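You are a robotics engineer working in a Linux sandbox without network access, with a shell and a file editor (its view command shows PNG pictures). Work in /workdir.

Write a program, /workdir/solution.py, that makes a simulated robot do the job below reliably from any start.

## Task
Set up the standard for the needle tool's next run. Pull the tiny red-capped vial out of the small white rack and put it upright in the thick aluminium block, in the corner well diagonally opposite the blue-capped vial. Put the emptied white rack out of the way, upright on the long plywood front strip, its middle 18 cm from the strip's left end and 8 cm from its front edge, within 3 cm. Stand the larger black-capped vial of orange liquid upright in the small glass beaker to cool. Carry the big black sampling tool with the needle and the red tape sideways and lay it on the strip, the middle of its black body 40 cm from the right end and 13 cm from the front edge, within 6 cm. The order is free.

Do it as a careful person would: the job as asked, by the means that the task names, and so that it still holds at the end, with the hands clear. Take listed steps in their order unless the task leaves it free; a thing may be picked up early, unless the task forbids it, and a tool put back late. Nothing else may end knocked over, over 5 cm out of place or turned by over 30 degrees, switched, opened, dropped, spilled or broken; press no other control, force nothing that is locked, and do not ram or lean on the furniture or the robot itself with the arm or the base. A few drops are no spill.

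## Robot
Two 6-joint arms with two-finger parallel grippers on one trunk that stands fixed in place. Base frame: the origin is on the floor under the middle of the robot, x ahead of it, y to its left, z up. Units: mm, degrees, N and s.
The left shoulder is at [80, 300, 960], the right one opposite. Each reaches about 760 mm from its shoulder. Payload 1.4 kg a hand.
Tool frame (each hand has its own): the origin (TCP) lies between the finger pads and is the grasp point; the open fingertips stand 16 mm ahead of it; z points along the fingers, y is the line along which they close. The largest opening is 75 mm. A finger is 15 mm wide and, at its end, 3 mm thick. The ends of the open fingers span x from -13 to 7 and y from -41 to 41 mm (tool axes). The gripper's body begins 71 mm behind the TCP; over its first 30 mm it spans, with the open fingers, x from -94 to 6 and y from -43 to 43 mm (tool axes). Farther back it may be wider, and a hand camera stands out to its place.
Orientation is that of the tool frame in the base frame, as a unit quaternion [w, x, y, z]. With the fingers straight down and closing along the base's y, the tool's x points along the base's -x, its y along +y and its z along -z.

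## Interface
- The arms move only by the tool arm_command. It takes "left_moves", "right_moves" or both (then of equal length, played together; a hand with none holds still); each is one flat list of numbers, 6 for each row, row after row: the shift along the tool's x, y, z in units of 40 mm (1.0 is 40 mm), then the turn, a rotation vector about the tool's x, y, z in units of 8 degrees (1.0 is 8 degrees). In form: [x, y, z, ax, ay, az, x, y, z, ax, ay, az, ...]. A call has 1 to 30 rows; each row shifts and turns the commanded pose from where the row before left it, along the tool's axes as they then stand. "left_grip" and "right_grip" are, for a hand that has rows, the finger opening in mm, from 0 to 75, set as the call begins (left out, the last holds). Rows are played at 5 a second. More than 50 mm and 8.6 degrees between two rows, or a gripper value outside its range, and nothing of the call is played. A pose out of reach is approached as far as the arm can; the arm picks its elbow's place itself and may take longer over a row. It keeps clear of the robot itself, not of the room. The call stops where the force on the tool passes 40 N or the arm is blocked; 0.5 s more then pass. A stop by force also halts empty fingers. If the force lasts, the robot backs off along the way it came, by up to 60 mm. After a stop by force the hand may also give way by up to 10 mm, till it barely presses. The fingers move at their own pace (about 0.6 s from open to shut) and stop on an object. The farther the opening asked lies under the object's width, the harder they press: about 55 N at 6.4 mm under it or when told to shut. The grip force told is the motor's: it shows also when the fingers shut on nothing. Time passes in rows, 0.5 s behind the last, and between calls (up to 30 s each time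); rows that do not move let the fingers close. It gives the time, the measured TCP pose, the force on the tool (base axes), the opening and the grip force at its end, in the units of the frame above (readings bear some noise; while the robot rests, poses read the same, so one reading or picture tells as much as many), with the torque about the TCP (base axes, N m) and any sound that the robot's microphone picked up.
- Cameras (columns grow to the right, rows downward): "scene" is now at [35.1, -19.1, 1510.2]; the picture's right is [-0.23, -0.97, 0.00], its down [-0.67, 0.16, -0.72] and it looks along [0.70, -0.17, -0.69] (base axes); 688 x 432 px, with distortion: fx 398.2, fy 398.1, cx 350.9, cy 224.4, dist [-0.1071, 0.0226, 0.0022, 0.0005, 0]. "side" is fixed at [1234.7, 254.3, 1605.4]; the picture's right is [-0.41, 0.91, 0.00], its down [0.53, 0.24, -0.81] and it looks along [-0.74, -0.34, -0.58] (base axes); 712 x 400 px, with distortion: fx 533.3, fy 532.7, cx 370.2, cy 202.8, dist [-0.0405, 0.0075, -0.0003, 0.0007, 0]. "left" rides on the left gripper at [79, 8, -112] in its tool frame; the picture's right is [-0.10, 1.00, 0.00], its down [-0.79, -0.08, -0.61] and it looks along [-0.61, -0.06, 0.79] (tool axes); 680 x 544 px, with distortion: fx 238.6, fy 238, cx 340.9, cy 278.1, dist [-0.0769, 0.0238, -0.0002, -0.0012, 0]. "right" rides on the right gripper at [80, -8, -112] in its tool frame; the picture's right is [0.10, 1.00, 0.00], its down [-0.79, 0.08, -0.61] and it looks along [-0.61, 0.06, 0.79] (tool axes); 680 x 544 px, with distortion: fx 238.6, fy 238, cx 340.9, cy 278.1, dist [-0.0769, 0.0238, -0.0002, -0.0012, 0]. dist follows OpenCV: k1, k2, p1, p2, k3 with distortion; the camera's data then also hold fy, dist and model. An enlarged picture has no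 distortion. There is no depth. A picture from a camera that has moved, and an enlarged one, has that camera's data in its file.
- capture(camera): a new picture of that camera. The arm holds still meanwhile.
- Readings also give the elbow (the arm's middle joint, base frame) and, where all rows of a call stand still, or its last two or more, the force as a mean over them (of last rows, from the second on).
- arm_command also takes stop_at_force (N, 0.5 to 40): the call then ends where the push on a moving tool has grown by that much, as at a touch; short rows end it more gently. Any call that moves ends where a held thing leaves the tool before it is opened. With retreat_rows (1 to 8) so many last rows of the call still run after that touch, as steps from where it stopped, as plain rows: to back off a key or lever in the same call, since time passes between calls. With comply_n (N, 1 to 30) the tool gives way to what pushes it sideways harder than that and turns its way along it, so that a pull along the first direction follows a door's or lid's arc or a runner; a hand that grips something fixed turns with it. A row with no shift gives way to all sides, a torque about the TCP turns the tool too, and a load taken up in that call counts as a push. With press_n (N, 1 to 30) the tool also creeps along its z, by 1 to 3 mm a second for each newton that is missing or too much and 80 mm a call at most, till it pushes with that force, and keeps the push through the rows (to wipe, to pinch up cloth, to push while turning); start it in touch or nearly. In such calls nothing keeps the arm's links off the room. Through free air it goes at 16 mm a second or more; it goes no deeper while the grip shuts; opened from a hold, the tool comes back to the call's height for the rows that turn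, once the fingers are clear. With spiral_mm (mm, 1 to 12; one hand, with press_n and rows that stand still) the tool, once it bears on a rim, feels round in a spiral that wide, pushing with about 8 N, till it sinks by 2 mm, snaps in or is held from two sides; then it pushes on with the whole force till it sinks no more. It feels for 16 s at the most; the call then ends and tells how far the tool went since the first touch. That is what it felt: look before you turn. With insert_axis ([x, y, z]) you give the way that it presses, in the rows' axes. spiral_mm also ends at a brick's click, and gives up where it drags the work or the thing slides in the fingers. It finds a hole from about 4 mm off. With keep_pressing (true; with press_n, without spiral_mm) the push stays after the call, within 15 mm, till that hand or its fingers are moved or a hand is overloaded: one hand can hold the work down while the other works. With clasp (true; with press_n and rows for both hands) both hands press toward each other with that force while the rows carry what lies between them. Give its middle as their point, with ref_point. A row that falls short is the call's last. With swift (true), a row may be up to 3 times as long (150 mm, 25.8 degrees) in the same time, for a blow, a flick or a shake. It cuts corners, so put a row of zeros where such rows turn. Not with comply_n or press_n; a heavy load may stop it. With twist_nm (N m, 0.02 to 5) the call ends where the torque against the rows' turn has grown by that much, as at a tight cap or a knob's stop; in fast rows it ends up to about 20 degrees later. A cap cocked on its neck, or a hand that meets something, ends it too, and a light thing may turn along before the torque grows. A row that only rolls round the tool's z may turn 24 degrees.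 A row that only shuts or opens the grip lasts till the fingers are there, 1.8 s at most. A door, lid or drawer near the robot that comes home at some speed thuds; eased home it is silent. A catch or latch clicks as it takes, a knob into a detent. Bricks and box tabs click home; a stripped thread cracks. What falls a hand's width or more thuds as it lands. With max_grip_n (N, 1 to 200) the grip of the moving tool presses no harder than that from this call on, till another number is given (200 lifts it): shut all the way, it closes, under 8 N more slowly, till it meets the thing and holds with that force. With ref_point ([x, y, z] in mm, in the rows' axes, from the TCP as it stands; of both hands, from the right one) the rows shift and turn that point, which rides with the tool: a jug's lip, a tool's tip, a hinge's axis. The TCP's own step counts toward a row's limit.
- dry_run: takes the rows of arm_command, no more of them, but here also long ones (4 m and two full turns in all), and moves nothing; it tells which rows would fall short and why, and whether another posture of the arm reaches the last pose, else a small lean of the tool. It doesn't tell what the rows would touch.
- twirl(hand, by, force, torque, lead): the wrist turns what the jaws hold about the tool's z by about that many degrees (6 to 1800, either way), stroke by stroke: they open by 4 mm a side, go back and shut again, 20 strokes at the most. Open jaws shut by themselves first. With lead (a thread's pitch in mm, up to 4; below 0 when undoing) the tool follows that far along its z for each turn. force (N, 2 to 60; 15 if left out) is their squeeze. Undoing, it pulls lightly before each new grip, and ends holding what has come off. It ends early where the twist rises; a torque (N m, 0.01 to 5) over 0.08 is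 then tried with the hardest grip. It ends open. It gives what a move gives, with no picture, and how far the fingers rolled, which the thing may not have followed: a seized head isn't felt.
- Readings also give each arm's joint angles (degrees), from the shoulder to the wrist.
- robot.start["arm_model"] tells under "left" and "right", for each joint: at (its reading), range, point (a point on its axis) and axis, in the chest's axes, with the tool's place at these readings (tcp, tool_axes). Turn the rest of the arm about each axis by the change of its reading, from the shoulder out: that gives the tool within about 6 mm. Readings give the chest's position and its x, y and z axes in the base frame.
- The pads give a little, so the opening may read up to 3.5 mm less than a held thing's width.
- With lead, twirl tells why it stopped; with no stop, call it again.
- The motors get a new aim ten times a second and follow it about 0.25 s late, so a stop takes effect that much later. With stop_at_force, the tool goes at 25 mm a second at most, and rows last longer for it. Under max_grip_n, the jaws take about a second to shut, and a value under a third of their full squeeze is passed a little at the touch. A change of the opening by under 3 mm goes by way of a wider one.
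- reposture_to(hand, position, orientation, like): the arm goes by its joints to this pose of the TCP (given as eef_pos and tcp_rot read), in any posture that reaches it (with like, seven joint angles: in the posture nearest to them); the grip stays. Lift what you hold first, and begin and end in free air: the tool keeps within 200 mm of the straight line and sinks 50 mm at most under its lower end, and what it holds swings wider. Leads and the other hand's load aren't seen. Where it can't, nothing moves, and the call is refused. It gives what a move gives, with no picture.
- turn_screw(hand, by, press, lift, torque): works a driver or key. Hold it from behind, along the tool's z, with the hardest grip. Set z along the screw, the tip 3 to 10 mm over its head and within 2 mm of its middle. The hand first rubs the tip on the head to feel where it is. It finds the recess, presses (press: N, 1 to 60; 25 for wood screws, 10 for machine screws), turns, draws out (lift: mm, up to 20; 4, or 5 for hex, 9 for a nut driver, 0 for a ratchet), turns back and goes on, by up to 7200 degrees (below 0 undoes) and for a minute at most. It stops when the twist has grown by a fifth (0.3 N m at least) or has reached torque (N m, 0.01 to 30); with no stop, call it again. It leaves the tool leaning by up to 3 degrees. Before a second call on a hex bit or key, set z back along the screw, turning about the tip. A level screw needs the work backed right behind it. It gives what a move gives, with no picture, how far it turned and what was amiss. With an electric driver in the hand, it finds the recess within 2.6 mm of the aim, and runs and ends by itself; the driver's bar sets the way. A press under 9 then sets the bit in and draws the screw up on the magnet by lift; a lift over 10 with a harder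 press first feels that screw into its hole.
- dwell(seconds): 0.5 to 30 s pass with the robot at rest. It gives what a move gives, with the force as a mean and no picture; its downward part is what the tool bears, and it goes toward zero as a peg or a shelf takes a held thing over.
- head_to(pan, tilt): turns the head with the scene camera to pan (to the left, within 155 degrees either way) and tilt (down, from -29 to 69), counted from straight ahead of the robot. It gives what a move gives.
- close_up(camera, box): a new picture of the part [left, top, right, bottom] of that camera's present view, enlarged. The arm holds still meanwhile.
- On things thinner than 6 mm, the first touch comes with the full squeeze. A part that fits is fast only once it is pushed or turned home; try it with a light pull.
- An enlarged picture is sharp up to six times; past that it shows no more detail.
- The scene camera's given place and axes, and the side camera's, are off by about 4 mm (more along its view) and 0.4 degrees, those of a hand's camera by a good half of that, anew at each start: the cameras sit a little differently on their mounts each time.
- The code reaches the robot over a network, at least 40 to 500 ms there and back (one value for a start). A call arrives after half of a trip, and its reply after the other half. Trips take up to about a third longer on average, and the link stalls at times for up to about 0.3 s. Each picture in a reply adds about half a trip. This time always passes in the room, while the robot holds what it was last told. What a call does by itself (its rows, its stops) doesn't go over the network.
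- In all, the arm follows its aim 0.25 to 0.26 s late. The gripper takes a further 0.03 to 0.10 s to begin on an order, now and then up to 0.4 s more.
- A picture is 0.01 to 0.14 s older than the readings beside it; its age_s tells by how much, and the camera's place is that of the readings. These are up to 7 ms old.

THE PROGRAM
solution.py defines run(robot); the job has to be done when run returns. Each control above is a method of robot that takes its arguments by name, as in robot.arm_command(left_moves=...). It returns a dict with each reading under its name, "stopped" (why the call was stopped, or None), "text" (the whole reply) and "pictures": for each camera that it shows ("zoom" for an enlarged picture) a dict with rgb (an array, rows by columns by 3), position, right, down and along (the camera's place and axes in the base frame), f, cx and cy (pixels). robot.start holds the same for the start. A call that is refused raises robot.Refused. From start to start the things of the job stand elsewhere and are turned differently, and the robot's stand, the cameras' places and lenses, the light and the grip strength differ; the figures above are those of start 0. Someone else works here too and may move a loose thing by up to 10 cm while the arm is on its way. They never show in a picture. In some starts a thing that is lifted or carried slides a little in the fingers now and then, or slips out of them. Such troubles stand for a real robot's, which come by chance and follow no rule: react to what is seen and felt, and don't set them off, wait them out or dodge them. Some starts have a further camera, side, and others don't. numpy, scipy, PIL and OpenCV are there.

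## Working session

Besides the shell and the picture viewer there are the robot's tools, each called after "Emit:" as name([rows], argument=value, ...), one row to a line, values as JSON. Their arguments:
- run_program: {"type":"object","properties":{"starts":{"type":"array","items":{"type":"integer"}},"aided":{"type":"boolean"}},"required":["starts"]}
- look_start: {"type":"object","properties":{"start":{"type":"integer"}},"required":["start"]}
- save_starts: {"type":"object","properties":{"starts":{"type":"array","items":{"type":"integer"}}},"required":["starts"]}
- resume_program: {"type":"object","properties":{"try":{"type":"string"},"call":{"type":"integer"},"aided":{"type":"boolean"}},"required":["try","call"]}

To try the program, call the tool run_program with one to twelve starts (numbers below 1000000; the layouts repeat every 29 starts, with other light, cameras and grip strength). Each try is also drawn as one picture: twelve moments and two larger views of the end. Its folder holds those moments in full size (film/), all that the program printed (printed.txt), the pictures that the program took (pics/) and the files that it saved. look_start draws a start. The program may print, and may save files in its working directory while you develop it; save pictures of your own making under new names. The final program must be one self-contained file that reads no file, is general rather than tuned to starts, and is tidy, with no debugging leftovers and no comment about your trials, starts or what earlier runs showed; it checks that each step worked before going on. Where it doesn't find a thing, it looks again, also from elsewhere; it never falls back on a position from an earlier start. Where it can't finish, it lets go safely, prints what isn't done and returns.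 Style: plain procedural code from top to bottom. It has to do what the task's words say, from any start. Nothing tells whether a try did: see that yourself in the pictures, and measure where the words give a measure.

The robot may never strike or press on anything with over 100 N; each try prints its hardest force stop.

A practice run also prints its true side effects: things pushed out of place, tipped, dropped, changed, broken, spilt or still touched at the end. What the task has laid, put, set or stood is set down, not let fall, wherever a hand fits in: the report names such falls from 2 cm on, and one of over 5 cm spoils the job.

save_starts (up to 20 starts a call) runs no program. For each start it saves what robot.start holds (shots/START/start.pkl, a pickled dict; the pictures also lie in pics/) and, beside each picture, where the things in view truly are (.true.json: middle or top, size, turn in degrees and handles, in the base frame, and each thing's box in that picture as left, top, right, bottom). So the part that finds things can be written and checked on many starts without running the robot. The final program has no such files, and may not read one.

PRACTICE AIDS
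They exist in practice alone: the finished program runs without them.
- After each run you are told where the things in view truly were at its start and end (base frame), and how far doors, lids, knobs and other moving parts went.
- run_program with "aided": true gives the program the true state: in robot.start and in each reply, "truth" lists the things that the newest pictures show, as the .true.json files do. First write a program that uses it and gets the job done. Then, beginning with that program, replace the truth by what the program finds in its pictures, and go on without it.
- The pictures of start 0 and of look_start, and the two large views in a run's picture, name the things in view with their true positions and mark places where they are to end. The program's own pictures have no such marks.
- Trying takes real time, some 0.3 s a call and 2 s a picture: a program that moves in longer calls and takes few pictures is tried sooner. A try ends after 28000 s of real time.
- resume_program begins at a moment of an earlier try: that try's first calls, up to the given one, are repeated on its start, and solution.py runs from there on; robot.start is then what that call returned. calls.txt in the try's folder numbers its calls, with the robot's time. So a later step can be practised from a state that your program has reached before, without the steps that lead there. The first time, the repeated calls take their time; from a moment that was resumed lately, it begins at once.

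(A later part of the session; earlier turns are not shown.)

```bash
cd /workdir; cat src/n_steps.py src/o_tool.py src/z_run.py src/y_debug.py
```

```text
# ---------------------------------------------------------------- the orange vial

def cool_orange_vial(arm):
    held_at = np.array([1.0, 0, 8])
    cap = place([0, 0, GLASS_TOP - 5.5], state.things['orange vial'])
    cap_in_beaker = place([0, 0, cap[2] + 4], state.things['beaker'])
    lean, headings = best_hold(arm, [(cap, 'orange vial', None), (cap_in_beaker, 'beaker', None)], held_at, 40, range(34, 60, 3))
    axes = hand_axes(lean, headings[0])
    reach_for(arm, 'orange vial', cap - axes @ held_at, axes, 44)
    go(arm, cap - axes @ held_at, axes, pace=6)
    snap(arm, 'opre', cylinder(*cap[:2], 20, 905, 990))  #DEBUG
    grasp(arm, 21, 30)
    snap(arm, 'ogrip', cylinder(*cap[:2], 20, 905, 990))  #DEBUG
    tcp, axes = true_pose(arm)
    held_at = (cap - tcp) @ axes * [1, 0, 1]
    load_up(arm, 'orange vial', [cap - 57 * UP, cap - 30 * UP], 11)
    move(arm, *within_reach(arm, tcp + 20 * UP, axes), pace=6)
    axes = yawed(headings[1] - headings[0]) @ axes
    tcp = cap_in_beaker - axes @ held_at
    travel(arm, tcp + 85 * UP - 45 * level_ahead(axes), axes, pace=15)
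    check_grip(arm, 21)
    DBG.tag = 'beaker'  #DEBUG
    sight(arm, 'beaker', wide=True)
    snap(arm, 'oheld', true_pose(arm)[0] + cylinder(0, 0, 20, -80, 10))  #DEBUG
    go(arm, *within_reach(arm, tcp + 85 * UP, axes), tolerance=2.5)
    go(arm, tcp + 8 * UP, axes, pace=8, tolerance=2)
    touch_down(arm, tcp, axes)
    snap(arm, 'odown', cylinder(*cap_in_beaker[:2], 30, 905, 990))  #DEBUG
    release(arm, 31)
    snap(arm, 'odone', cylinder(*cap_in_beaker[:2], 30, 905, 990))  #DEBUG
    tell('orange vial'); tell('beaker')  #DEBUG


# ---------------------------------------------------------------- the red vial

CORNER_WELLS = grid((-27, 27), (-45, 45), BLOCK_TOP)


def target_well():
    """The corner well diagonally opposite the blue cap, in the block's frame."""
    caps = CORNER_WELLS + (WELL_FLOOR + SMALL_VIAL - BLOCK_TOP) * UP
    index, strength = strongest(inspect('block'), 'blue', place(caps, state.things['block']))
    say('blue', index, float(strength))  #DEBUG
    return CORNER_WELLS[index] * [-1, -1, 1]


def red_hole():
    caps = RACK_HOLES + (RED_TOP - RACK_TOP) * UP
    index, strength = strongest(inspect('rack'), 'red', place(caps, state.things['rack']))
    say('red', index, float(strength))  #DEBUG
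    return caps[index] - 3 * UP


def move_red_vial(arm):
    held_at = np.array([1.5, 0, 9])
    well, hole = target_well(), red_hole()
    cap_in_well = well + (WELL_FLOOR + SMALL_VIAL - 3 - BLOCK_TOP) * UP
    cap = place(hole, state.things['rack'])
    lean, headings = best_hold(arm, [(cap, 'rack', None), (place(cap_in_well, state.things['block']), 'block', None)],
                               held_at, 30, range(40, 68, 2))
    axes = hand_axes(lean, headings[0])
    DBG.tag = 'rack'  #DEBUG
    reach_for(arm, 'rack', cap - axes @ held_at, axes, 30)
    cap = place(hole, state.things['rack'])
    go(arm, cap - axes @ held_at, axes, pace=6, tolerance=0.9)
    sight(arm, 'rack')
    settle(arm, cap - axes @ held_at, axes, tolerance=0.9)
    snap(arm, 'rpre', cylinder(*cap[:2], 12, 905, 950))  #DEBUG
    grasp(arm, 13, 30)
    snap(arm, 'rgrip', cylinder(*cap[:2], 12, 905, 950))  #DEBUG
    tcp, axes = true_pose(arm)
    held_at = (cap - tcp) @ axes
    say('held_at', held_at)  #DEBUG
    held_at[1] = 0
    load_up(arm, None, [cap - 26 * UP], 6)
    move(arm, *within_reach(arm, tcp + 32 * UP, axes), pace=4)
    snap(arm, 'rheld', true_pose(arm)[0] + cylinder(0, 0, 12, -45, 5))  #DEBUG
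    tell('rack')  #DEBUG
    axes = yawed(headings[1] - headings[0]) @ axes
    tcp = place(cap_in_well, state.things['block']) - axes @ held_at
    travel(arm, tcp + 50 * UP, axes, pace=15)
    check_grip(arm, 13)
    DBG.tag = 'block'  #DEBUG
    sight(arm, 'block', wide=True)
    go(arm, place(cap_in_well, state.things['block']) - axes @ held_at + 29 * UP, axes, pace=6, tolerance=1.5)
    sight(arm, 'block')
    tcp = place(cap_in_well, state.things['block']) - axes @ held_at
    for ahead, aside in ((0, 0), (2.2, 0), (-2.2, 0), (4, 0), (-4, 0), (1, 1.8), (1, -1.8), (-2, 1.8), (-2, -1.8)):
        aim = tcp + ahead * level_ahead(axes) + aside * axes[:, 1]
        go(arm, aim + 27 * UP, axes, pace=4, tolerance=0.8)
        snap(arm, 'rover', place(well, state.things['block']) + cylinder(0, 0, 12, -5, 45)); tell('red'); say('over', true_pose(arm)[0] - aim)  #DEBUG
        move(arm, aim + 9 * UP, axes, pace=2.5)
        say('enter', ahead, aside, true_pose(arm)[0] - aim)  #DEBUG
        if true_pose(arm)[0][2] < tcp[2] + 17 and touch_down(arm, aim, axes) < 6:
            break
        bear(arm, 0)
    else:
        raise Trouble('the red-capped vial does not go into the well')
    snap(arm, 'rdown', place(well, state.things['block']) + cylinder(0, 0, 12, -5, 45))  #DEBUG
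    tell('red')  #DEBUG
    release(arm, 24)
    snap(arm, 'rdone', place(well, state.things['block']) + cylinder(0, 0, 12, -5, 45))  #DEBUG
    tell('red')  #DEBUG


# ---------------------------------------------------------------- the rack

def rack_goal():
    return np.r_[state.things['left end'][:2] + [80, -180], 0]


def clear_rack_away(arm):
    held_at, grip_point = np.array([6.0, 0, 16]), np.array([-20, 0, TABLE + 5])
    pose, goal = state.things['rack'], rack_goal()
    lean, _ = best_hold(arm, [(place(grip_point, pose), 'rack', [pose[2]]), (place(grip_point, goal), 'rack', [0])],
                        held_at, 75, range(30, 62, 2))
    axes = hand_axes(lean, pose[2])
    DBG.tag = 'rack2'  #DEBUG
    reach_for(arm, 'rack', place(grip_point, pose) - axes @ held_at, axes, 75)
    axes = hand_axes(lean, pose[2])
    go(arm, place(grip_point, pose) - axes @ held_at, axes, pace=6, tolerance=1.5)
    grasp(arm, 62, 30)
    snap(arm, 'kgrip')  #DEBUG
    tcp, axes = true_pose(arm)
    load_up(arm, 'rack', place(grid((-41, 0, 41), (-23, 23), TABLE + 8), pose), 8)
    move(arm, *within_reach(arm, tcp + 18 * UP, axes), pace=6)
    tcp, axes = place((tcp - place([0, 0, 0], pose)) @ yawed(pose[2]), goal), yawed(-pose[2]) @ axes
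    travel(arm, tcp + 18 * UP, axes, pace=15, margin=5)
    check_grip(arm, 62)
    snap(arm, 'kheld')  #DEBUG
    go(arm, tcp + 10 * UP, axes, pace=6, tolerance=2.5)
    touch_down(arm, tcp, axes)
    release(arm, 75)
    state.things['rack'] = goal
    snap(arm, 'kdone')  #DEBUG
    tell('rack')  #DEBUG


# ---------------------------------------------------------------- the sampling tool

TOOL_WEIGHT = 10.0
TOOL_BALANCE = np.array([12, -30, TABLE + 28])
FINGER_CORNER = np.array([6.0, 0, 16])


def tab_points_away(pose):
    return abs(wrapped(pose[2])) < 90


def tool_goal():
    """The tool's pose where it is to lie, square to the strip."""
    yaw = 0 if tab_points_away(state.things['tool']) else 180
    return np.r_[state.things['right end'][:2] + [130, 400] - place(TOOL_MIDDLE, (0, 0, yaw))[:2], yaw]


def tab_hold(pose, lean):
    """The hand's pose on the tool's mounting tab. Where that points away, the fingers have to clear the vials' cradle."""
    axes, slant = hand_axes(lean, wrapped(pose[2], 180)), np.radians(lean)
    along = 39 + 17.5 * np.tan(slant) + 3 / np.cos(slant) if tab_points_away(pose) else 54
    return place([along, -63, TOOL_TOP + 9], pose) - axes @ FINGER_CORNER, axes


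def tab_lean(arm, *poses):
    """The best lean at which the hand reaches the tab in all these poses of the tool, or None."""
    for lean in range(45, 61) if tab_points_away(poses[0]) else range(60, 24, -1):
        if all(reachable(arm, tcp + 10 * UP, axes) for tcp, axes in (tab_hold(pose, lean) for pose in poses)):
            return lean
    return None


def draw_tool_nearer(arm):
    """Pinch the near corner of the cradle's end wall, and slide the tool until its tab is well within reach."""
    pose = state.things['tool']
    way = np.r_[arm.root[:2] - pose[:2], 0] / np.linalg.norm(arm.root[:2] - pose[:2])
    distance = next((d for d in range(10, 160, 5) if tab_lean(arm, pose + d * way)), 150) + 15

    def wall_hold():
        axes = hand_axes(50, pose[2])
        return place([-40, -52.5, TOOL_TOP + 27], pose) - 16 * axes[:, 2], axes

    tcp, axes = wall_hold()
    travel(arm, tcp + 25 * UP - 15 * level_ahead(axes), axes, grip=22)
    sight(arm, 'tool')
    tcp, axes = wall_hold()
    go(arm, tcp - 10 * axes[:, 2], axes, pace=6)
    move(arm, tcp + 1.5 * axes[:, 2], axes, pace=3)
    snap(arm, 'wpre', tcp + box((-25, 35), (-25, 25), -25, 25)); say('wall', distance, (true_pose(arm)[0] - tcp) @ axes); side('wall', tcp, 100)  #DEBUG
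    grasp(arm, 5, 200)
    tcp = true_pose(arm)[0]
    go(arm, tcp + distance * way, axes, pace=5, tolerance=4, tries=2)
    pose[:2] += (true_pose(arm)[0] - tcp)[:2]
    say('drawn', true_pose(arm)[0] - tcp, float(opening(arm))); side('wall', tcp, 100); tell('tool')  #DEBUG
    release(arm, 22)


def carry_tool(arm):
    pose = state.things['tool']
    for attempt in range(3):
        axes = hand_axes(45, wrapped(pose[2], 180))
        tcp = place([0, -63, TOOL_TOP + 100], pose) - (0 if tab_points_away(pose) else 80) * level_ahead(axes)
        unfold(arm, tcp)
        travel(arm, tcp, axes, grip=45)
        sight(arm, 'tool', wide=True)
        if tab_lean(arm, pose - [-5, 0, 0]):
            break
        draw_tool_nearer(arm)
    goal = tool_goal()
    goal[0] -= next((short for short in range(0, 35, 5) if tab_lean(arm, pose + [5, 0, 0], goal + [5 - short, 0, 0])), 0)
    lean = tab_lean(arm, pose + [5, 0, 0], goal + [5, 0, 0])
    if not lean:
        raise Trouble('the tool is out of reach')
    tcp, axes = tab_hold(pose, lean)
    go(arm, tcp + 45 * UP - 20 * level_ahead(axes), axes, tolerance=3)
    sight(arm, 'tool')
    tcp, axes = tab_hold(pose, lean)
    go(arm, tcp + 15 * UP, axes, pace=8, tolerance=2.5)
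    go(arm, tcp, axes, pace=5, tolerance=1.3)
    say('tab', lean, true_pose(arm)[0] - tcp); snap(arm, 'tpre', tcp + box((-25, 35), (-25, 25), -25, 25)); tell('tool')  #DEBUG
    grasp(arm, 26, 200)
    tcp, axes = true_pose(arm)
    arm.balance = (place(TOOL_BALANCE, pose) - tcp) @ axes
    turned = yawed(goal[2] - pose[2])
    end, end_axes = place((tcp - place([0, 0, 0], pose)) @ yawed(pose[2]), goal), turned @ axes
    lift = 52 * UP - (22 if tab_points_away(pose) else 0) * level_ahead(axes)
    across = line(arm, (tcp + lift, axes), (end + turned @ lift, end_axes))
    path = [*(joints_for(arm, tcp + share * lift, axes) for share in (0.1, 0.3, 0.6, 1)),
            *np.array(across)[np.linspace(0, len(across) - 1, min(len(across), 20)).astype(int)],
            *(joints_for(arm, end + share * turned @ lift, end_axes) for share in (0.7, 0.4, 0.2, 0.1, 0, 0))]
    shares = np.r_[0.8, 0.95, np.ones(len(path) - 6), 0.9, 0.8, 0.6, 0.4]
    bear(arm, 0.6 * TOOL_WEIGHT)
    play(arm, np.array(path) + arm.trim, weights=TOOL_WEIGHT * shares, stop_at_force=40)
    say('carried', true_pose(arm)[0] - end, err(arm), float(opening(arm))); side('lift', tcp, 250); tell('tool')  #DEBUG
    check_grip(arm, 26)
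    for weight in (0, -3, -6):
        bear(arm, weight)
        say('lowered', weight, true_pose(arm)[0] - end, err(arm), float(opening(arm))); side('lift', tcp, 250); tell('tool')  #DEBUG
        if true_pose(arm)[0][2] < end[2] + 4:
            break
    bear(arm, 0)
    release(arm, 45)


# ---------------------------------------------------------------- the whole job

def distance(first, second):
    return np.linalg.norm(first[:2] - second[:2])


def orange_vial_in_beaker():
    find_small('block', 'rack', 'beaker', 'orange vial')
    return distance(state.things['orange vial'], state.things['beaker']) < 22


def red_vial_in_block():
    find_small('block', 'rack')
    view, well = inspect('block'), target_well()
    _, strength = strongest(view, 'red', [place(well + (WELL_FLOOR + SMALL_VIAL - BLOCK_TOP) * UP, state.things['block'])])
    say('red in well', float(strength))  #DEBUG
    return strength > 0.4


def rack_out_of_the_way():
    find_small('rack')
    return distance(state.things['rack'], rack_goal()) < 18


def tool_laid_aside():
    find_tool()
    return distance(state.things['tool'], tool_goal()) < 42


def let_go(arm):
    """Set down whatever the hand holds, and take the hand away."""
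    tcp, axes = true_pose(arm)
    if tcp[2] < TABLE + 200:
        release(arm, min(opening(arm) + 15, 75), rise=60)


def see_to(arm, step, is_done):
    """Try a step until the head camera shows it done. Tells whether it is."""
    for attempt in range(5):
        try:
            DBG.tag = 'check'  #DEBUG
            if is_done():
                return True
            if attempt < 4:
                DBG.tag = step.__name__[:4]  #DEBUG
                step(arm)
        except Trouble as trouble:
            print('%s: %s.' % (step.__name__.replace('_', ' '), trouble))
            say('TROUBLE', trouble)  #DEBUG
            if len(arm.load): raise  #DEBUG
            let_go(arm)
        park(arm)
    return False


def run(robot):
    state.robot, state.reading = robot, robot.start
    left, right = state.arms['left'], state.arms['right'] = new_arm('left', 1), new_arm('right', -1)
    park(left)
    park(right)
    find_strip()
    find_small('block', 'rack', 'beaker', 'orange vial')
    find_tool()
    DBG.tag = 'mount'  #DEBUG
    for arm in (left, right):
        calibrate(arm)
        park(arm)
    for arm, step, is_done in ((left, cool_orange_vial, orange_vial_in_beaker), (left, move_red_vial, red_vial_in_block),
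                               (left, clear_rack_away, rack_out_of_the_way), (right, carry_tool, tool_laid_aside)):
        if not see_to(arm, step, is_done):
            print('Not done: %s.' % step.__name__.replace('_', ' '))

import pickle
np.set_printoptions(precision=1, suppress=True, linewidth=200)
DBG = SimpleNamespace(n=0, tag='survey', truth={}, options={})
def say(*a, level=1):
    s = ' '.join('%.2f' % x if isinstance(x, float) else str(x) for x in a)
    open('log.txt', 'a').write('%.0f %s\n' % (state.reading['clock'], s))
    if level == 0: print(s)
def log(kind, name, cmd, meas, r):
    seen(r)
    open('moves.txt', 'a').write('%.1f %s off %s q %s tcp %s op %.1f %.0f F %s %s\n' % (r['clock'], name[0], np.array2string(cmd - meas, precision=2), np.array2string(meas, precision=2), r[name + '_eef_pos'], r[name + '_opening'], r[name + '_grip_force'], r[name + '_wrist_force'], (r['stopped'] or '')[:60] + str(r.get('sound') or '')))
def truth(name=None):
    for t in (state.robot.start.get('truth') or []) if not DBG.truth else []: DBG.truth[t['name']] = t
    return DBG.truth if name is None else DBG.truth.get(name)
def seen(r):
    truth()
    for t in r.get('truth') or []: DBG.truth[t['name']] = t
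    return r
def keep(view):
    d = dict(vars(view)); d['rgb'] = cv2.imencode('.png', view.rgb[:, :, ::-1])[1]; d['truth'] = dict(truth()); d['clock'] = state.reading['clock']
    d['arms'] = {k: dict(vars(a), pose=true_pose(a), opening=opening(a)) for k, a in state.arms.items()}; d['things'] = dict(state.things)
    pickle.dump(d, open('v%03d_%s_%s.pkl' % (DBG.n, DBG.tag, getattr(view, 'camera', 'scene') + ('' if view.dist.any() else 'Z')), 'wb')); say('view', DBG.n, DBG.tag, level=2); DBG.n += 1
    return view
def start(robot):
    state.robot, state.reading = robot, robot.start
    state.arms = {'left': new_arm('left', 1), 'right': new_arm('right', -1)}
    return state.arms['left'], state.arms['right']
TN = {'rack': 'white vial rack', 'block': 'front right well of the vial block', 'orange vial': 'reaction vial', 'beaker': 'small beaker', 'tool': 'needle sampling tool', 'tool body': 'needle sampling tool', 'left end': 'plywood front strip', 'right end': 'plywood front strip', 'red': 'red-capped standard vial'}
def true_xy(n):
    t = truth(TN[n])
    if not t: return np.full(2, np.nan)
    c = np.array(t.get('centre') or t['top'], float)[:2]
    if n.startswith('tool'): return place([10.2, 56.6, 0], [c[0], c[1], t['yaw']])[:2]
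    return c + {'block': [27, 45], 'left end': [-131, 635], 'right end': [-131, -645]}.get(n, [0, 0])
def tell(n):
    t = truth(TN[n]); say('TRUTH', n, t and {k: t[k] for k in t if k in ('centre', 'top', 'yaw', 'tilt')})
def snap(arm, tag, pts=None):
    old = DBG.tag; DBG.tag = tag
    v = keep(hand_view(arm, take(arm.name)))
    if pts is not None: enlarge(v, pts, 1.0)
    DBG.tag = old
def side(tag, c, r):
    if 'side' not in state.robot.start['pictures']: take('scene'); return
    v = as_view(state.robot.start['pictures']['side']); px = project(v, c); w = r * 533 / np.linalg.norm(c - v.position)
    w = max(w, 60); p = seen(state.robot.close_up(camera='side', box=[int(px[0] - w), int(px[1] - w * .56), int(px[0] + w), int(px[1] + w * .56)]))['pictures']['zoom']
    v = as_view(p); v.camera = 'sidescene'; old = DBG.tag; DBG.tag = tag; keep(v); DBG.tag = old
def fingershot(arm, tag):
    p = state.robot.close_up(camera=arm.name, box=[256, 208, 426, 344])['pictures']['zoom']
    v = as_view(p); t, A = read_pose(arm); v.position = (v.position - t) @ A; v.axes = v.axes @ A; v.w = opening(arm); v.camera = arm.name
    old = DBG.tag; DBG.tag = tag; keep(v); DBG.tag = old
def err(arm):
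    (p, a), (q, b) = arm.command, read_pose(arm); return '%.0fmm %.1fdeg' % (np.linalg.norm(p - q), np.linalg.norm(turn_of(a @ b.T)))
```

View /workdir/start0/pics/000_scene.png

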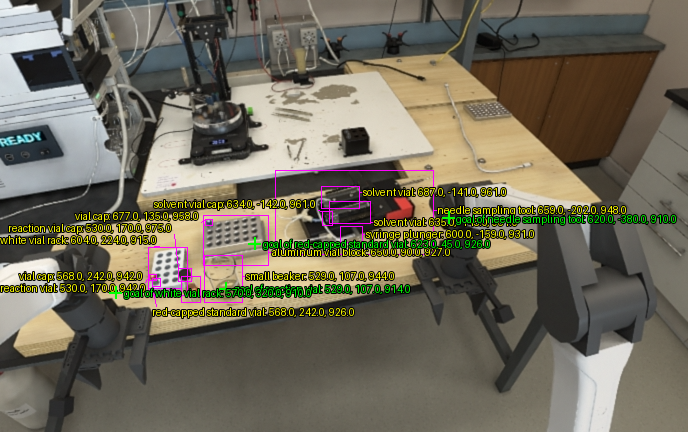

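```bash
cd /workdir; ls runs; ls runs/023_start14 | head -30; grep -v -E " view | look | travel | settle " runs/023_start14/log.txt | cut -c1-170 | head -150; cat vm.py; cat off.py
```

```text
003_start0
004_start0
005_start11
005_start5
006_start11
006_start5
007_start16
007_start6
009_start0
010_start11
010_start15
010_start16
010_start22
010_start28
011_start0
012_start0
013_start0
014_start16
015_start16
016_start0
017_start3
018_start3
019_start14
019_start21
020_start5
021_start5
022_start14
023_start14
calls.txt
film
film.png
log.txt
moves.txt
pics
printed.txt
solution.py
v000_survey_scene.pkl
v001_survey_scene.pkl
v002_survey_scene.pkl
v003_survey_scene.pkl
v004_survey_sceneZ.pkl
v005_mount_leftZ.pkl
v006_mount_rightZ.pkl
v007_check_scene.pkl
v008_cool_left.pkl
v009_cool_leftZ.pkl
v010_cool_left.pkl
v011_cool_leftZ.pkl
v012_check_scene.pkl
v013_cool_left.pkl
v014_cool_leftZ.pkl
v015_cool_left.pkl
v016_cool_leftZ.pkl
v017_opre_left.pkl
v018_opre_leftZ.pkl
v019_ogrip_left.pkl
v020_ogrip_leftZ.pkl
v021_beaker_left.pkl
11 find left end [545.4 565.3  -0.2] 0.96 0.88 [ -5.4 -15.3]
11 find right end [ 550.3 -733.5    0.1] 0.72 0.62 [-10.3   3.5]
11 find block [710.2 146.5  -0.5] 0.94 0.72 [-10.2  -6.5]
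11 find rack [664.  419.7  -0. ] 0.60 0.99 [-11.  -11.7]
11 find beaker [592.5 116.2   0. ] 0.63 0.91 [-8.5 -5.2]
11 find orange vial [584.2 225.9   0. ] 0.89 0.77 [-4.2 -5.9]
11 find tool body [ 721.7 -126.2  -12. ] 0.81 0.64 [-17.9  -2.2]
11 find tool [ 719.  -125.9  -11.4] 0.98 0.79 [-15.2  -2.5]
29 mount left [ 0.96 -3.6  -0.58] 0.63
44 mount right [0.76 1.45 1.23] 0.64
51 find block [710.2 146.5  -0.3] 0.95 0.72 [-10.2  -6.5]
51 find rack [664.  419.6  -0.4] 0.59 0.99 [-11.  -11.6]
51 find beaker [592.7 116.3   0. ] 0.65 0.94 [-8.7 -5.3]
51 find orange vial [584.1 225.9   0. ] 0.88 0.77 [-4.1 -5.9]
51 hold 46 [ -8. -19.] 25.50
62 sight orange vial [16.2  0.8  5.4] yaw 0.0 0.56 shift [16.2  0.8  5.4]
66 sight orange vial [ 6.5 -1.4 -4.4] yaw 0.0 0.38 shift [22.8 -0.6  0.9]
66 TROUBLE the orange vial is not where it was
79 find block [710.2 146.5  -0.4] 0.95 0.72 [-10.2  -6.5]
79 find rack [664.  419.5  -0.4] 0.58 0.99 [-11.  -11.5]
79 find beaker [592.7 116.3   0. ] 0.65 0.94 [-8.7 -5.3]
79 find orange vial [584.1 225.9   0. ] 0.88 0.77 [-4.1 -5.9]
79 hold 46 [ -8. -19.] 25.50
90 sight orange vial [ 0.8  0.2 -1.1] yaw 0.0 0.50 shift [17.   1.   4.2]
95 sight orange vial [-0.5 -0.1  1.1] yaw 0.0 0.51 shift [16.5  0.9  5.4]
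106 grasp 20.40 27.50
112 sight beaker [-4.4  2.7  0. ] yaw 0.0 0.64 shift [12.   3.6  5.4]
128 down 3 -1.13 [-1.4 -0.  -1.4]
134 TRUTH orange vial {'centre': [591.0, 106.0, 946.0], 'yaw': -101.0, 'tilt': 0}
134 TRUTH beaker {'centre': [584.0, 111.0, 944.0], 'yaw': -66.0, 'tilt': 0}
141 find block [710.2 146.5  -0.4] 0.96 0.72 [-10.2  -6.5]
141 find rack [664.  419.5  -0.4] 0.59 0.99 [-11.  -11.5]
141 find beaker [759.4 182.1   0. ] 0.59 0.56 [-175.4  -71.1]
141 find orange vial [600.  112.4   0. ] 0.62 0.73 [-9.  -6.4]
141 hold 34 [None None] -inf
141 TROUBLE the orange vial or the beaker is out of reach
153 find block [710.2 146.5  -0.4] 0.95 0.72 [-10.2  -6.5]
153 find rack [664.  419.5  -0.4] 0.59 0.99 [-11.  -11.5]
153 find beaker [759.5 182.1   0. ] 0.60 0.56 [-175.5  -71.1]
153 find orange vial [600.2 112.4   0. ] 0.62 0.75 [-9.2 -6.4]
153 hold 34 [None None] -inf
153 TROUBLE the orange vial or the beaker is out of reach
165 find block [710.2 146.5  -0.4] 0.95 0.72 [-10.2  -6.5]
165 find rack [664.  419.5  -0.4] 0.59 0.98 [-11.  -11.5]
165 find beaker [759.5 182.2   0. ] 0.60 0.56 [-175.5  -71.2]
165 find orange vial [600.1 112.4   0. ] 0.62 0.75 [-9.1 -6.4]
170 find block [710.2 146.5  -0.4] 0.95 0.72 [-10.2  -6.5]
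170 find rack [664.  419.5  -0.4] 0.59 0.99 [-11.  -11.5]
170 inspect block [-4.1 -1.9  0.3] -4.00 0.71
170 inspect block [-5.2 -2.1  0.3] -5.00 0.69
170 blue 3 0.98
170 red in well 0.02
170 inspect block [-5.2 -2.1  0.3] -5.00 0.69
170 blue 3 0.98
170 inspect rack [-1.1 -2.   0.4] 1.00 0.90
170 red 2 0.89
170 hold 50 [ 13.6 -17.6] 27.02
188 sight rack [6.2 3.  0.3] yaw 0.4 0.92 shift [18.3  6.6  5.6]
193 sight rack [ 1.9 -0.2  0.6] yaw -0.0 0.91 shift [20.1  6.4  6.2]
201 sight rack [ 1.5 -1.7 -0.8] yaw 0.0 0.91 shift [21.6  4.7  5.4]
209 grasp 11.60 26.10
209 held_at [ 0.2  0.1 10.5]
213 TRUTH rack {'centre': [651.0, 408.0, 915.0], 'yaw': -89.0, 'tilt': 0}
220 sight block [-7.6 -0.9  0.6] yaw 0.4 0.63 shift [14.   3.7  6. ]
227 sight block [-1.  -1.3  0.6] yaw 0.0 0.61 shift [12.9  2.4  6.6]
235 TRUTH red {'centre': [674.0, 94.0, 963.0], 'yaw': -121.0, 'tilt': 1}
235 over [ 1.2 -0.6 23.5]
241 enter 0 0 [-1.   0.3  1.1]
246 down 3 -1.11 [-2.5 -0.1 -1.4]
246 TRUTH red {'centre': [674.0, 95.0, 942.0], 'yaw': -121.0, 'tilt': 2}
251 TRUTH red {'centre': [674.0, 94.0, 942.0], 'yaw': -121.0, 'tilt': 0}
260 find block [710.5 146.5  -0.2] 0.86 0.69 [-10.5  -6.5]
260 find rack [662.1 419.1   1.4] 0.59 1.00 [-11.1 -11.1]
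260 inspect block [-4.2 -1.8  0.2] -4.00 0.68
260 inspect block [-4.2 -1.8  0.2] -4.00 0.69
260 blue 3 0.97
260 red in well 0.85
260 find rack [661.9 419.3   1.1] 0.57 0.99 [-10.9 -11.3]
260 hold 44 [1.1 0. ] 24.52
273 sight rack [ 6.   3.6 -0.4] yaw -0.2 1.00 shift [18.9  6.   6.2]
278 sight rack [1.2 0.1 0.7] yaw 0.0 0.90 shift [20.1  6.1  6.9]
283 grasp 61.40 29.70
295 down 3 7.58 [-1.1 -0.2  5.3]
300 down 8 4.36 [-0.9 -0.8  1.6]
305 down 13 1.35 [ 1.1 -0.5  0.7]
310 TRUTH rack {'centre': [616.0, 374.0, 915.0], 'yaw': -91.0, 'tilt': 0}
316 find rack [626.7 384.   -0.2] 0.62 1.00 [-10.7 -10. ]
316 find tool body [ 722.1 -125.   -12.2] 0.81 0.70 [-18.3  -3.3]
316 find tool [ 718.8 -125.6  -11.4] 1.00 0.84 [-15.   -2.8]
330 sight tool [18.5 -6.7  4. ] yaw 0.1 0.69 shift [18.5 -6.7  4. ]
335 sight tool [ 1.2  1.3 -1.1] yaw -0.2 0.54 shift [19.7 -5.3  2.9]
344 wall 45 [-7.4 -0.1 -9.1]
346 grasp 0.10 38.70
352 drawn [-42.8 -13.1   0.6] 0.10
352 TRUTH tool {'centre': [683.0, -182.0, 948.0], 'yaw': -11.0, 'tilt': 0}
360 sight tool [-27.  -14.3 -11.9] yaw -0.7 0.30 shift [ -7.3 -19.6  -9. ]
360 TROUBLE the tool is not where it was
375 find tool body [ 722.1 -125.1  -12.2] 0.81 0.67 [-18.3  -3.3]
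375 find tool [ 718.8 -125.6  -11.4] 1.00 0.85 [-15.   -2.8]
387 sight tool [-1.9 -0.9  0.7] yaw 0.1 0.83 shift [17.8 -6.3  3.6]
390 sight tool [-2.   2.1  0.1] yaw -0.7 0.60 shift [15.8 -4.2  3.6]
398 wall 45 [ 0.4 -0.3 -0.9]
400 grasp 5.70 50.10
410 drawn [-41.3 -10.4   0.8] 5.30
410 TRUTH tool {'centre': [643.0, -192.0, 948.0], 'yaw': -12.0, 'tilt': 0}
418 sight tool [-0.7  1.9 -0. ] yaw -0.4 0.86 shift [15.1 -2.2  3.6]
424 sight tool [ 1.2 -1.2  0.1] yaw -0.0 0.65 shift [16.3 -3.5  3.7]
433 tab 58 [-0.1  0.5  4.1]
433 TRUTH tool {'centre': [642.0, -192.0, 948.0], 'yaw': -12.0, 'tilt': 0}
435 grasp 25.50 49.90
453 carried [ 3.8  3.8 35.2] 16mm 2.6deg 25.50
453 TRUTH tool {'centre': [659.0, -355.0, 957.0], 'yaw': -1.0, 'tilt': 18}
455 lowered 0 [ 0.2  2.5 12.3] 4mm 0.8deg 25.60
455 TRUTH tool {'centre': [647.0, -356.0, 952.0], 'yaw': -1.0, 'tilt': 6}
457 lowered -3 [-3.4  1.6 -0.3] 18mm 3.0deg 25.50
457 TRUTH tool {'centre': [641.0, -356.0, 948.0], 'yaw': -1.0, 'tilt': 0}
471 find tool body [ 668.3 -298.8   -1.3] 0.80 0.70 [-16.2  -0.7]
471 find tool [ 665.9 -298.4   -1.4] 0.99 0.86 [-13.7  -1.1]
exec(open('off.py').read())
# vm.py cols scale glob...
V=[v for p in sys.argv[3:] for v in views('runs/'+p)]
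mont([v.rgb[::-1,::-1] if 'scene' not in v.file else v.rgb for v in V],int(sys.argv[1]),s=float(sys.argv[2]),names=[short(v) for v in V])
# offline helpers
import glob,pickle,sys,os
_src=''.join(open(f).read() for f in sorted(glob.glob('/workdir/src/[a-x]_*.py')))
exec(compile(_src,'src','exec'))
np.set_printoptions(precision=1,suppress=True,linewidth=200)
def say(*a,level=1): pass
def keep(v): return v
def lv(f):
    d=pickle.load(open(f,'rb')); d['rgb']=cv2.imdecode(d['rgb'],1)[:,:,::-1].copy(); d['file']=f; return SimpleNamespace(**d)
def views(pat): return [lv(f) for f in sorted(glob.glob(pat))]
def tc(v,n):
    t=v.truth[n]; return np.array(t.get('centre') or t['top'],float)
def mont(ims,cols,out='/tmp/m.png',s=1.0,names=None):
    ims=[cv2.resize(i if i.ndim==3 else cv2.cvtColor(i,cv2.COLOR_GRAY2RGB),None,fx=s,fy=s,interpolation=cv2.INTER_AREA if s<1 else cv2.INTER_CUBIC) for i in ims]
    H=max(i.shape[0] for i in ims); W=max(i.shape[1] for i in ims); M=np.zeros((H*((len(ims)-1)//cols+1),W*cols,3),np.uint8)
    for k,i in enumerate(ims):
        y,x=k//cols*H,k%cols*W; M[y:y+i.shape[0],x:x+i.shape[1]]=i
        if names: cv2.putText(M,str(names[k]),(x+3,y+14),0,0.45,(255,255,0),1)
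    cv2.imwrite(out,M[:,:,::-1])
def dots(v,P,col=(0,255,0),im=None):
    im=v.rgb.copy() if im is None else im
    for u,w in project(v,np.asarray(P,float).reshape(-1,3)):
        if abs(u)<5000 and abs(w)<5000: cv2.circle(im,(int(round(u*16)),int(round(w*16))),14,col,-1,cv2.LINE_AA,4)
    return im
def short(v): return v.file.split('runs/')[-1].replace('start','s').replace('.pkl','')
DBG=SimpleNamespace()
```

```bash
cd /workdir; sed -n 30,110p runs/023_start14/moves.txt | cut -c1-150
```

```text
101.2 l off [-0.09  0.5   0.07 -0.4   0.63  0.22] q [-8.5  20.56 88.8  21.41 -0.98 -1.76] tcp [570.7, 219.2, 992.5] op 44.1 0 F [-3.9, 0.1, -1.6] 
101.9 l off [-0.09  0.34  0.37 -0.38  0.69  0.17] q [-8.42 20.54 88.85 21.38 -1.04 -1.71] tcp [570.7, 219.8, 992.4] op 44.1 0 F [1.0, -0.2, 1.5] 
102.7 l off [-0.14  0.11  0.27 -0.31  0.61  0.2 ] q [-8.35 20.6  89.27 21.31 -0.96 -1.74] tcp [569.5, 220.8, 989.1] op 44.1 0 F [-4.4, 1.3, 0.8] 
105.5 l off [-0.1   0.13  0.21 -0.27  0.73  0.18] q [-8.4  20.58 89.33 21.27 -1.08 -1.71] tcp [569.3, 220.1, 989.0] op 20.4 28 F [-0.8, 0.2, -0.3] 
107.4 l off [-0.07 -0.1  -0.69  0.19  0.53  0.19] q [-8.38 20.54 86.5  25.01 -1.05 -1.69] tcp [567.3, 220.7, 999.3] op 20.4 28 F [-6.1, 0.9, -3.6] 
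112.2 l off [-0.37 -0.24 -0.47 -0.22  0.37 -0.04] q [-19.46  19.56  72.05  40.78  -0.6   -1.74] tcp [533.1, 129.4, 1067.5] op 20.4 29 F [5.9, -1.7, 4.
117.2 l off [-0.13  0.49 -0.16 -0.17  0.08 -0.15] q [-19.79  32.96  50.44  47.55  -0.44  -1.77] tcp [579.3, 110.2, 1078.7] op 20.4 28 F [-6.8, 3.0, -4
117.9 l off [-0.19  0.93 -1.09  0.33  0.35 -0.54] q [-19.8   32.71  50.74  47.35  -1.19  -1.73] tcp [578.1, 108.2, 1079.5] op 20.4 28 F [-5.6, 3.0, -3
122.7 l off [-0.03 -0.66  0.35 -0.57  0.16 -0.4 ] q [-19.96  30.79  72.62  28.44  -0.99  -1.87] tcp [582.1, 105.6, 995.4] op 20.4 28 F [6.2, -1.3, 2.3
123.5 l off [ 0.   -0.84  0.07 -0.37  0.24 -0.37] q [-19.9   29.81  73.42  27.85  -1.    -2.15] tcp [581.0, 106.4, 1000.5] op 20.4 28 F [3.8, -0.3, -0
124.3 l off [-0.08 -0.52 -0.29 -0.11  0.59 -0.39] q [-19.75  29.27  73.66  27.59  -1.35  -2.13] tcp [580.8, 106.9, 1004.6] op 20.4 28 F [6.4, -1.9, 1.
126.1 l off [-0.1  -0.39 -0.08 -0.47  0.46 -0.35] q [-19.73  29.23  75.8   25.5   -1.22  -2.18] tcp [580.8, 107.5, 995.4] op 20.4 28 F [7.2, -2.0, 2.2
127.3 l off [-0.08 -0.42 -0.19 -0.4   0.52 -0.18] q [-19.75  29.26  75.92  25.43  -1.28  -2.34] tcp [580.5, 107.1, 994.5] op 20.4 28 F [4.0, 0.0, 0.2]
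128.5 l off [-0.04 -0.38 -0.33 -0.31  0.48 -0.15] q [-19.79  29.22  76.05  25.34  -1.25  -2.38] tcp [580.2, 106.8, 994.2] op 20.4 28 F [5.6, -2.1, 2.0
130.0 l off [-0.03 -0.51 -0.28 -0.23  0.11 -0.35] q [-19.74  28.83  76.56  25.    -1.2   -2.43] tcp [579.6, 107.7, 995.1] op 20.4 29 F [5.4, -2.6, -1.
131.8 l off [ 0.06 -0.49 -0.26 -0.12  0.04 -0.32] q [-19.82  28.81  76.54  24.89  -1.13  -2.45] tcp [579.8, 107.0, 995.7] op 31.0 0 F [3.2, -0.7, 0.0]
134.0 l off [-0.01 -0.48 -0.81  0.44  0.18 -0.31] q [-19.76  25.63  71.61  32.98  -1.27  -2.47] tcp [566.2, 112.0, 1038.1] op 31.3 0 F [1.4, 0.2, -1.4
137.2 l off [-0.14  0.04  0.2   0.45  0.88  0.05] q [-19.59 -20.94 110.04  43.98  -0.73  -0.45] tcp [356.1, 191.8, 1074.3] op 31.3 0 F [3.0, -1.8, 3.7
141.4 l off [ 0.17 -0.8   0.23  0.5   0.22 -0.36] q [ 59.86 -20.1  110.    43.94  -0.06  -0.04] tcp [219.4, 573.9, 1070.3] op 74.9 0 F [1.0, 1.4, 2.5]
146.1 l off [-0.18 -0.79  0.18 -0.05  0.5  -0.51] q [ 60.07 -20.2  110.05  43.42  -0.4    0.07] tcp [219.9, 575.3, 1071.8] op 74.9 0 F [1.4, 2.1, 2.2]
147.7 l off [-0.14 -0.84  0.23 -0.13  0.35 -0.36] q [ 60.03 -20.15 110.    43.5   -0.26  -0.08] tcp [219.8, 575.3, 1071.7] op 74.9 0 F [1.5, 0.8, 2.3]
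151.1 l off [-0.54 -0.28 -0.56  0.86  0.77 -0.57] q [ 60.27 -20.12  95.94  56.77  -0.56   0.  ] tcp [209.8, 558.8, 1131.2] op 74.9 0 F [0.0, -1.8, -3.
152.4 l off [ 0.09 -0.61  0.42 -0.17  0.27 -0.19] q [ 60.21 -20.28 109.81  44.6   -0.12  -0.21] tcp [216.9, 572.8, 1070.9] op 74.9 0 F [2.4, 1.1, 3.1]
153.2 l off [-0.11 -0.59  0.39 -0.15  0.23 -0.14] q [ 60.14 -20.31 109.84  44.58  -0.07  -0.26] tcp [217.1, 572.6, 1070.8] op 74.9 0 F [-0.3, 0.5, 0.8
158.1 l off [-0.   -0.88  0.31 -0.06  0.24 -0.1 ] q [ 60.17 -20.32 109.76  44.08  -0.16  -0.56] tcp [218.3, 574.1, 1072.7] op 74.9 0 F [0.5, 2.4, 2.6]
159.7 l off [ 0.01 -0.86  0.3  -0.07  0.24 -0.09] q [ 60.16 -20.34 109.78  44.09  -0.15  -0.57] tcp [218.3, 574.0, 1072.7] op 74.9 0 F [0.5, 1.6, 1.4]
163.1 l off [ 0.   -0.36 -0.34  0.56  0.37 -0.09] q [ 60.   -20.17  95.49  57.72  -0.17  -0.69] tcp [209.1, 556.0, 1131.9] op 74.9 0 F [-2.2, -0.6, -3
164.5 l off [ 0.09 -0.41  0.43 -0.48  0.26  0.08] q [ 59.94 -20.49 109.8   44.91  -0.11  -0.48] tcp [217.6, 570.7, 1071.2] op 74.9 0 F [-2.0, -0.9, -1
165.2 l off [ 0.02 -0.37  0.43 -0.49  0.19  0.08] q [ 60.01 -20.53 109.8   44.93  -0.03  -0.48] tcp [217.0, 570.9, 1071.4] op 74.9 0 F [0.4, 0.1, 1.0]
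168.9 l off [ 0.03 -0.36  0.41 -0.47  0.19  0.08] q [ 60.01 -20.54 109.83  44.91  -0.03  -0.48] tcp [217.0, 570.9, 1071.3] op 74.9 0 F [1.2, 0.1, 0.7]
169.7 l off [ 0.02 -0.36  0.41 -0.47  0.19  0.08] q [ 60.01 -20.54 109.83  44.91  -0.03  -0.48] tcp [217.0, 570.9, 1071.3] op 74.9 0 F [0.5, 1.6, 1.3]
188.2 l off [-0.28  0.72 -0.54  0.16  0.06  0.33] q [13.88 21.66 80.44 22.95 -1.24 -2.31] tcp [586.5, 424.4, 1038.9] op 30.0 0 F [-2.0, 0.4, 0.4] 
192.2 l off [-0.32  0.76 -0.87 -0.19  0.48  0.57] q [13.74 27.8  80.86 17.15 -1.23 -2.26] tcp [608.7, 428.5, 995.9] op 30.0 0 F [-6.6, -0.3, -1.4] 
193.0 l off [-0.24  0.7  -0.69  0.15  0.4   0.29] q [13.31 29.52 79.58 17.19 -0.83 -1.01] tcp [614.3, 427.7, 988.7] op 30.0 0 F [-1.2, 0.3, -0.4] 
196.1 l off [-0.08  0.71  0.42 -0.34  0.43  0.29] q [13.22 30.08 83.47 12.07 -0.84 -1.03] tcp [616.2, 427.1, 970.0] op 30.0 0 F [3.4, 0.8, 2.7] 
196.8 l off [-0.16  0.6   0.28 -0.14  0.51  0.07] q [13.53 30.14 84.9  11.73 -0.97 -1.09] tcp [611.2, 428.7, 960.0] op 30.0 0 F [3.8, 0.6, 1.6] 
197.6 l off [-0.04  0.45  0.1   0.04  0.4   0.08] q [13.34 30.13 85.09 11.55 -0.87 -1.11] tcp [611.4, 427.1, 959.3] op 30.0 0 F [-3.1, -0.1, 0.3] 
198.4 l off [-0.07  0.18  0.36 -0.35  0.49 -0.01] q [13.45 30.21 84.78 11.94 -0.95 -1.02] tcp [611.2, 428.0, 959.7] op 30.0 0 F [-6.1, -1.2, -1.7] 
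199.2 l off [-0.02  0.09  0.06  0.21  0.48  0.05] q [13.4  30.15 85.04 11.38 -0.94 -1.08] tcp [612.0, 427.7, 960.0] op 30.0 0 F [0.6, -0.2, 0.3] 
200.0 l off [-0.02 -0.17  0.21  0.19  0.51  0.03] q [13.44 30.14 85.03 11.4  -0.97 -1.06] tcp [611.9, 428.0, 960.1] op 30.0 0 F [0.7, -0.1, 0.2] 
200.8 l off [-0.   -0.36  0.13  0.14  0.48  0.02] q [13.44 30.07 85.25 11.45 -0.95 -1.05] tcp [610.9, 427.8, 959.0] op 30.0 0 F [8.5, 1.6, 1.0] 
202.6 l off [ 0.1  -0.69 -0.17  0.14  0.38  0.03] q [13.62 30.09 85.28 11.95 -0.96 -1.34] tcp [608.9, 428.9, 957.2] op 30.0 0 F [0.6, -0.5, -1.6] 
203.4 l off [ 0.1  -0.95 -0.1  -0.14  0.44  0.  ] q [13.69 30.06 84.87 12.23 -1.02 -1.32] tcp [609.5, 429.6, 959.6] op 30.0 0 F [-1.8, 0.0, -2.8] 
204.2 l off [ 0.05 -0.96  0.09  0.13  0.44 -0.01] q [13.77 29.88 84.55 11.96 -1.02 -1.3 ] tcp [611.4, 430.8, 964.4] op 30.0 0 F [6.9, 1.7, -0.4] 
205.0 l off [ 0.02 -1.14  0.51  0.14  0.43 -0.01] q [13.74 29.92 84.57 11.95 -1.01 -1.3 ] tcp [611.4, 430.6, 963.9] op 30.0 0 F [5.2, 1.0, 0.8] 
205.7 l off [ 0.03 -0.91  0.3   0.02  0.37 -0.02] q [13.7  29.51 85.21 12.07 -0.95 -1.29] tcp [608.6, 429.7, 962.8] op 30.0 0 F [6.0, 0.7, 0.4] 
206.5 l off [ 0.02 -0.63 -0.05  0.06  0.37 -0.02] q [13.7  29.52 85.24 12.03 -0.95 -1.29] tcp [608.6, 429.7, 962.6] op 30.0 0 F [4.0, 0.9, -0.3] 
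209.1 l off [-0.03 -0.68  0.15 -0.38  0.6   0.02] q [13.76 29.57 85.03 12.47 -1.19 -1.34] tcp [608.1, 429.4, 962.4] op 11.6 26 F [-2.1, -0.5, 1.3] 
212.6 l off [-0.03 -0.74 -0.71  0.42  0.47 -0.05] q [13.78 28.25 80.4  18.93 -1.17 -1.27] tcp [604.8, 428.9, 989.8] op 11.6 26 F [1.6, -0.4, -1.7] 
219.8 l off [-0.11  1.44 -1.25  0.91  0.32  0.36] q [-18.67  48.55  35.92  39.98  -0.07  -2.46] tcp [655.5, 96.4, 1046.0] op 11.6 26 F [3.6, -0.9, 2.0
226.1 l off [ 0.09  1.21 -0.87  0.64 -0.08  0.32] q [-18.53  51.81  34.18  39.4   -0.24  -2.36] tcp [664.3, 94.6, 1025.3] op 11.6 27 F [-10.7, 4.2, -4
227.1 l off [ 0.17  1.01 -0.59  0.56 -0.23  0.39] q [-18.51  54.09  32.83  39.97  -0.65  -2.12] tcp [666.8, 93.0, 1008.7] op 11.6 26 F [-13.0, 3.4, -4
230.0 l off [ 0.17  0.04  1.26 -0.95  0.07  0.45] q [-18.33  55.    31.67  40.8   -0.97  -2.13] tcp [667.4, 93.9, 1004.6] op 11.6 26 F [0.5, -1.1, 1.4
231.0 l off [ 0.18 -0.79  1.53 -0.43  0.21  0.46] q [-18.26  54.66  33.51  38.69  -0.95  -2.02] tcp [670.4, 93.9, 1001.3] op 11.6 26 F [10.8, -4.9, 4.
231.8 l off [ 0.19 -0.61  0.15  0.31  0.25  0.45] q [-18.23  53.38  35.64  37.95  -0.99  -2.01] tcp [667.8, 95.0, 1002.2] op 11.6 26 F [9.8, -3.5, 2.3
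232.7 l off [ 0.15  0.19 -0.79  0.59  0.36  0.51] q [-18.21  53.03  34.74  38.93  -0.92  -2.07] tcp [666.4, 95.8, 1009.5] op 11.6 26 F [-3.6, 1.3, -2.
233.5 l off [ 0.17  0.91 -1.34  0.58  0.32  0.52] q [-18.24  52.91  34.76  38.94  -0.88  -2.08] tcp [666.2, 95.7, 1010.7] op 11.6 26 F [-0.4, 0.2, -0.
234.3 l off [ 0.15  1.11 -1.08  0.56  0.32  0.47] q [-18.2   53.42  33.97  38.96  -0.88  -2.03] tcp [668.1, 95.5, 1010.7] op 11.6 26 F [-3.1, 0.5, -1.
235.2 l off [ 0.19  0.55 -0.81  0.75  0.22  0.52] q [-18.27  54.19  33.92  38.77  -0.78  -2.08] tcp [669.2, 94.6, 1003.3] op 11.6 26 F [11.6, -3.7, 3.
240.6 l off [ 0.16  0.5  -1.25  0.46  0.28  0.44] q [-18.25  52.41  41.95  33.3   -0.84  -2.  ] tcp [667.9, 95.2, 980.8] op 11.6 26 F [14.8, -4.8, 2.9
243.2 l off [ 0.21  0.75  0.37 -0.88  0.23  0.56] q [-18.29  51.54  44.2   31.38  -0.8   -2.12] tcp [667.9, 94.7, 979.4] op 11.6 26 F [6.6, -2.0, 4.9]
244.4 l off [ 0.12  1.18 -0.51 -0.53  0.32  0.52] q [-18.21  51.11  45.08  31.03  -0.88  -2.08] tcp [666.9, 95.8, 978.7] op 11.6 26 F [-11.9, 4.3, -2.
245.7 l off [ 0.27  1.32 -0.88 -0.24  0.19  0.34] q [-18.35  50.97  45.45  30.74  -0.75  -1.9 ] tcp [666.5, 94.8, 978.4] op 11.6 26 F [-13.3, 3.6, -2.
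247.2 l off [ 0.16  1.1  -0.96  0.81  0.37  0.34] q [-18.34  50.78  45.72  30.24  -0.87  -1.79] tcp [667.2, 94.4, 979.9] op 11.6 26 F [9.1, -3.4, 4.9]
249.0 l off [ 0.17  1.15 -1.17  0.97  0.36  0.35] q [-18.35  50.73  45.93  30.08  -0.86  -1.8 ] tcp [667.1, 94.3, 979.4] op 23.8 0 F [5.4, -1.2, 3.3] 
251.2 l off [ 0.17  0.64 -2.38  1.76  0.35  0.41] q [-18.37  48.7   41.39  37.58  -0.84  -1.87] tcp [653.6, 98.6, 1012.3] op 23.8 0 F [1.9, -0.4, -1.9
255.3 l off [-0.25  0.25  0.04  0.05  0.83 -0.17] q [-17.95 -19.35 109.28  45.27  -0.58   0.62] tcp [359.9, 201.4, 1068.0] op 23.8 0 F [4.4, -0.5, 3.1
259.5 l off [-0.37 -1.26  0.88  0.32  0.66 -0.75] q [ 60.53 -17.83 108.44  44.99  -0.41   1.2 ] tcp [218.4, 579.6, 1066.4] op 74.7 0 F [3.6, 1.8, 2.6]
273.2 l off [-0.39  0.4   0.29 -0.3   0.4   0.46] q [ 14.9   31.53  68.5   33.33 -10.49   7.99] tcp [601.0, 418.7, 1006.0] op 74.7 0 F [-8.0, -2.5, -2
277.1 l off [-0.28  0.37  0.51 -0.65  0.71  0.05] q [ 13.69  37.75  67.62  28.34 -10.12   7.99] tcp [625.4, 413.7, 965.3] op 74.7 0 F [6.6, 2.5, 1.9] 
277.9 l off [-0.32 -0.27  1.67 -1.42  1.03 -0.37] q [13.29 37.85 67.65 28.14 -9.97  8.01] tcp [626.7, 410.3, 964.6] op 74.7 0 F [1.1, 0.6, 1.2] 
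280.8 l off [-0.24  0.05  1.04 -1.07  0.8  -0.25] q [13.29 38.   73.3  22.21 -9.84  7.93] tcp [625.6, 410.4, 939.0] op 74.7 0 F [1.5, 0.8, 0.2] 
283.1 l off [-0.21  0.04  0.32 -0.46  0.76 -0.24] q [13.26 38.   74.01 21.59 -9.8   7.93] tcp [624.9, 410.0, 935.6] op 61.4 30 F [-0.2, -0.3, 0.3] 
284.8 l off [-0.17 -0.18 -0.96  0.21  0.68  0.02] q [13.15 37.9  72.43 24.43 -9.76  7.96] tcp [621.8, 408.3, 940.4] op 61.4 29 F [-2.0, -0.4, -2.1] 
287.0 l off [-0.28 -0.94  0.34 -1.09  0.7  -0.22] q [10.29 28.69 86.93 19.69 -8.4   6.71] tcp [585.7, 375.7, 939.0] op 61.4 30 F [8.7, 1.7, 0.3] 
288.2 l off [-0.28 -0.64  0.59 -0.57  0.57 -0.06] q [10.29 28.81 87.93 17.52 -8.27  6.54] tcp [588.7, 376.5, 936.5] op 61.4 30 F [3.7, 0.3, 0.9] 
289.0 l off [-0.28 -1.    0.12 -0.61  0.48 -0.27] q [10.29 28.16 88.47 17.64 -8.32  6.65] tcp [586.2, 376.0, 938.4] op 61.4 30 F [6.0, 0.6, 0.4] 
289.8 l off [-0.26 -1.14 -0.39 -0.95  0.41 -0.25] q [10.22 27.99 88.45 17.97 -8.25  6.63] tcp [585.3, 375.4, 939.2] op 61.4 30 F [-2.2, 0.1, -2.7] 
290.5 l off [-0.23 -0.66 -0.9  -0.3   0.34 -0.12] q [10.19 27.49 88.19 17.32 -8.18  6.5 ] tcp [588.8, 375.8, 947.1] op 61.4 29 F [-3.6, 0.1, -2.9] 
292.5 l off [-0.25 -0.06  0.08 -0.91  0.46 -0.26] q [10.21 27.65 89.1  15.27 -8.3   6.64] tcp [591.7, 376.3, 944.7] op 61.4 29 F [2.9, 1.3, 0.1] 
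293.7 l off [-0.21 -0.04 -0.16 -1.15  0.33 -0.19] q [10.17 27.62 89.34 15.51 -8.17  6.57] tcp [589.9, 375.9, 942.6] op 61.4 30 F [-2.2, 1.0, -0.3] 
```

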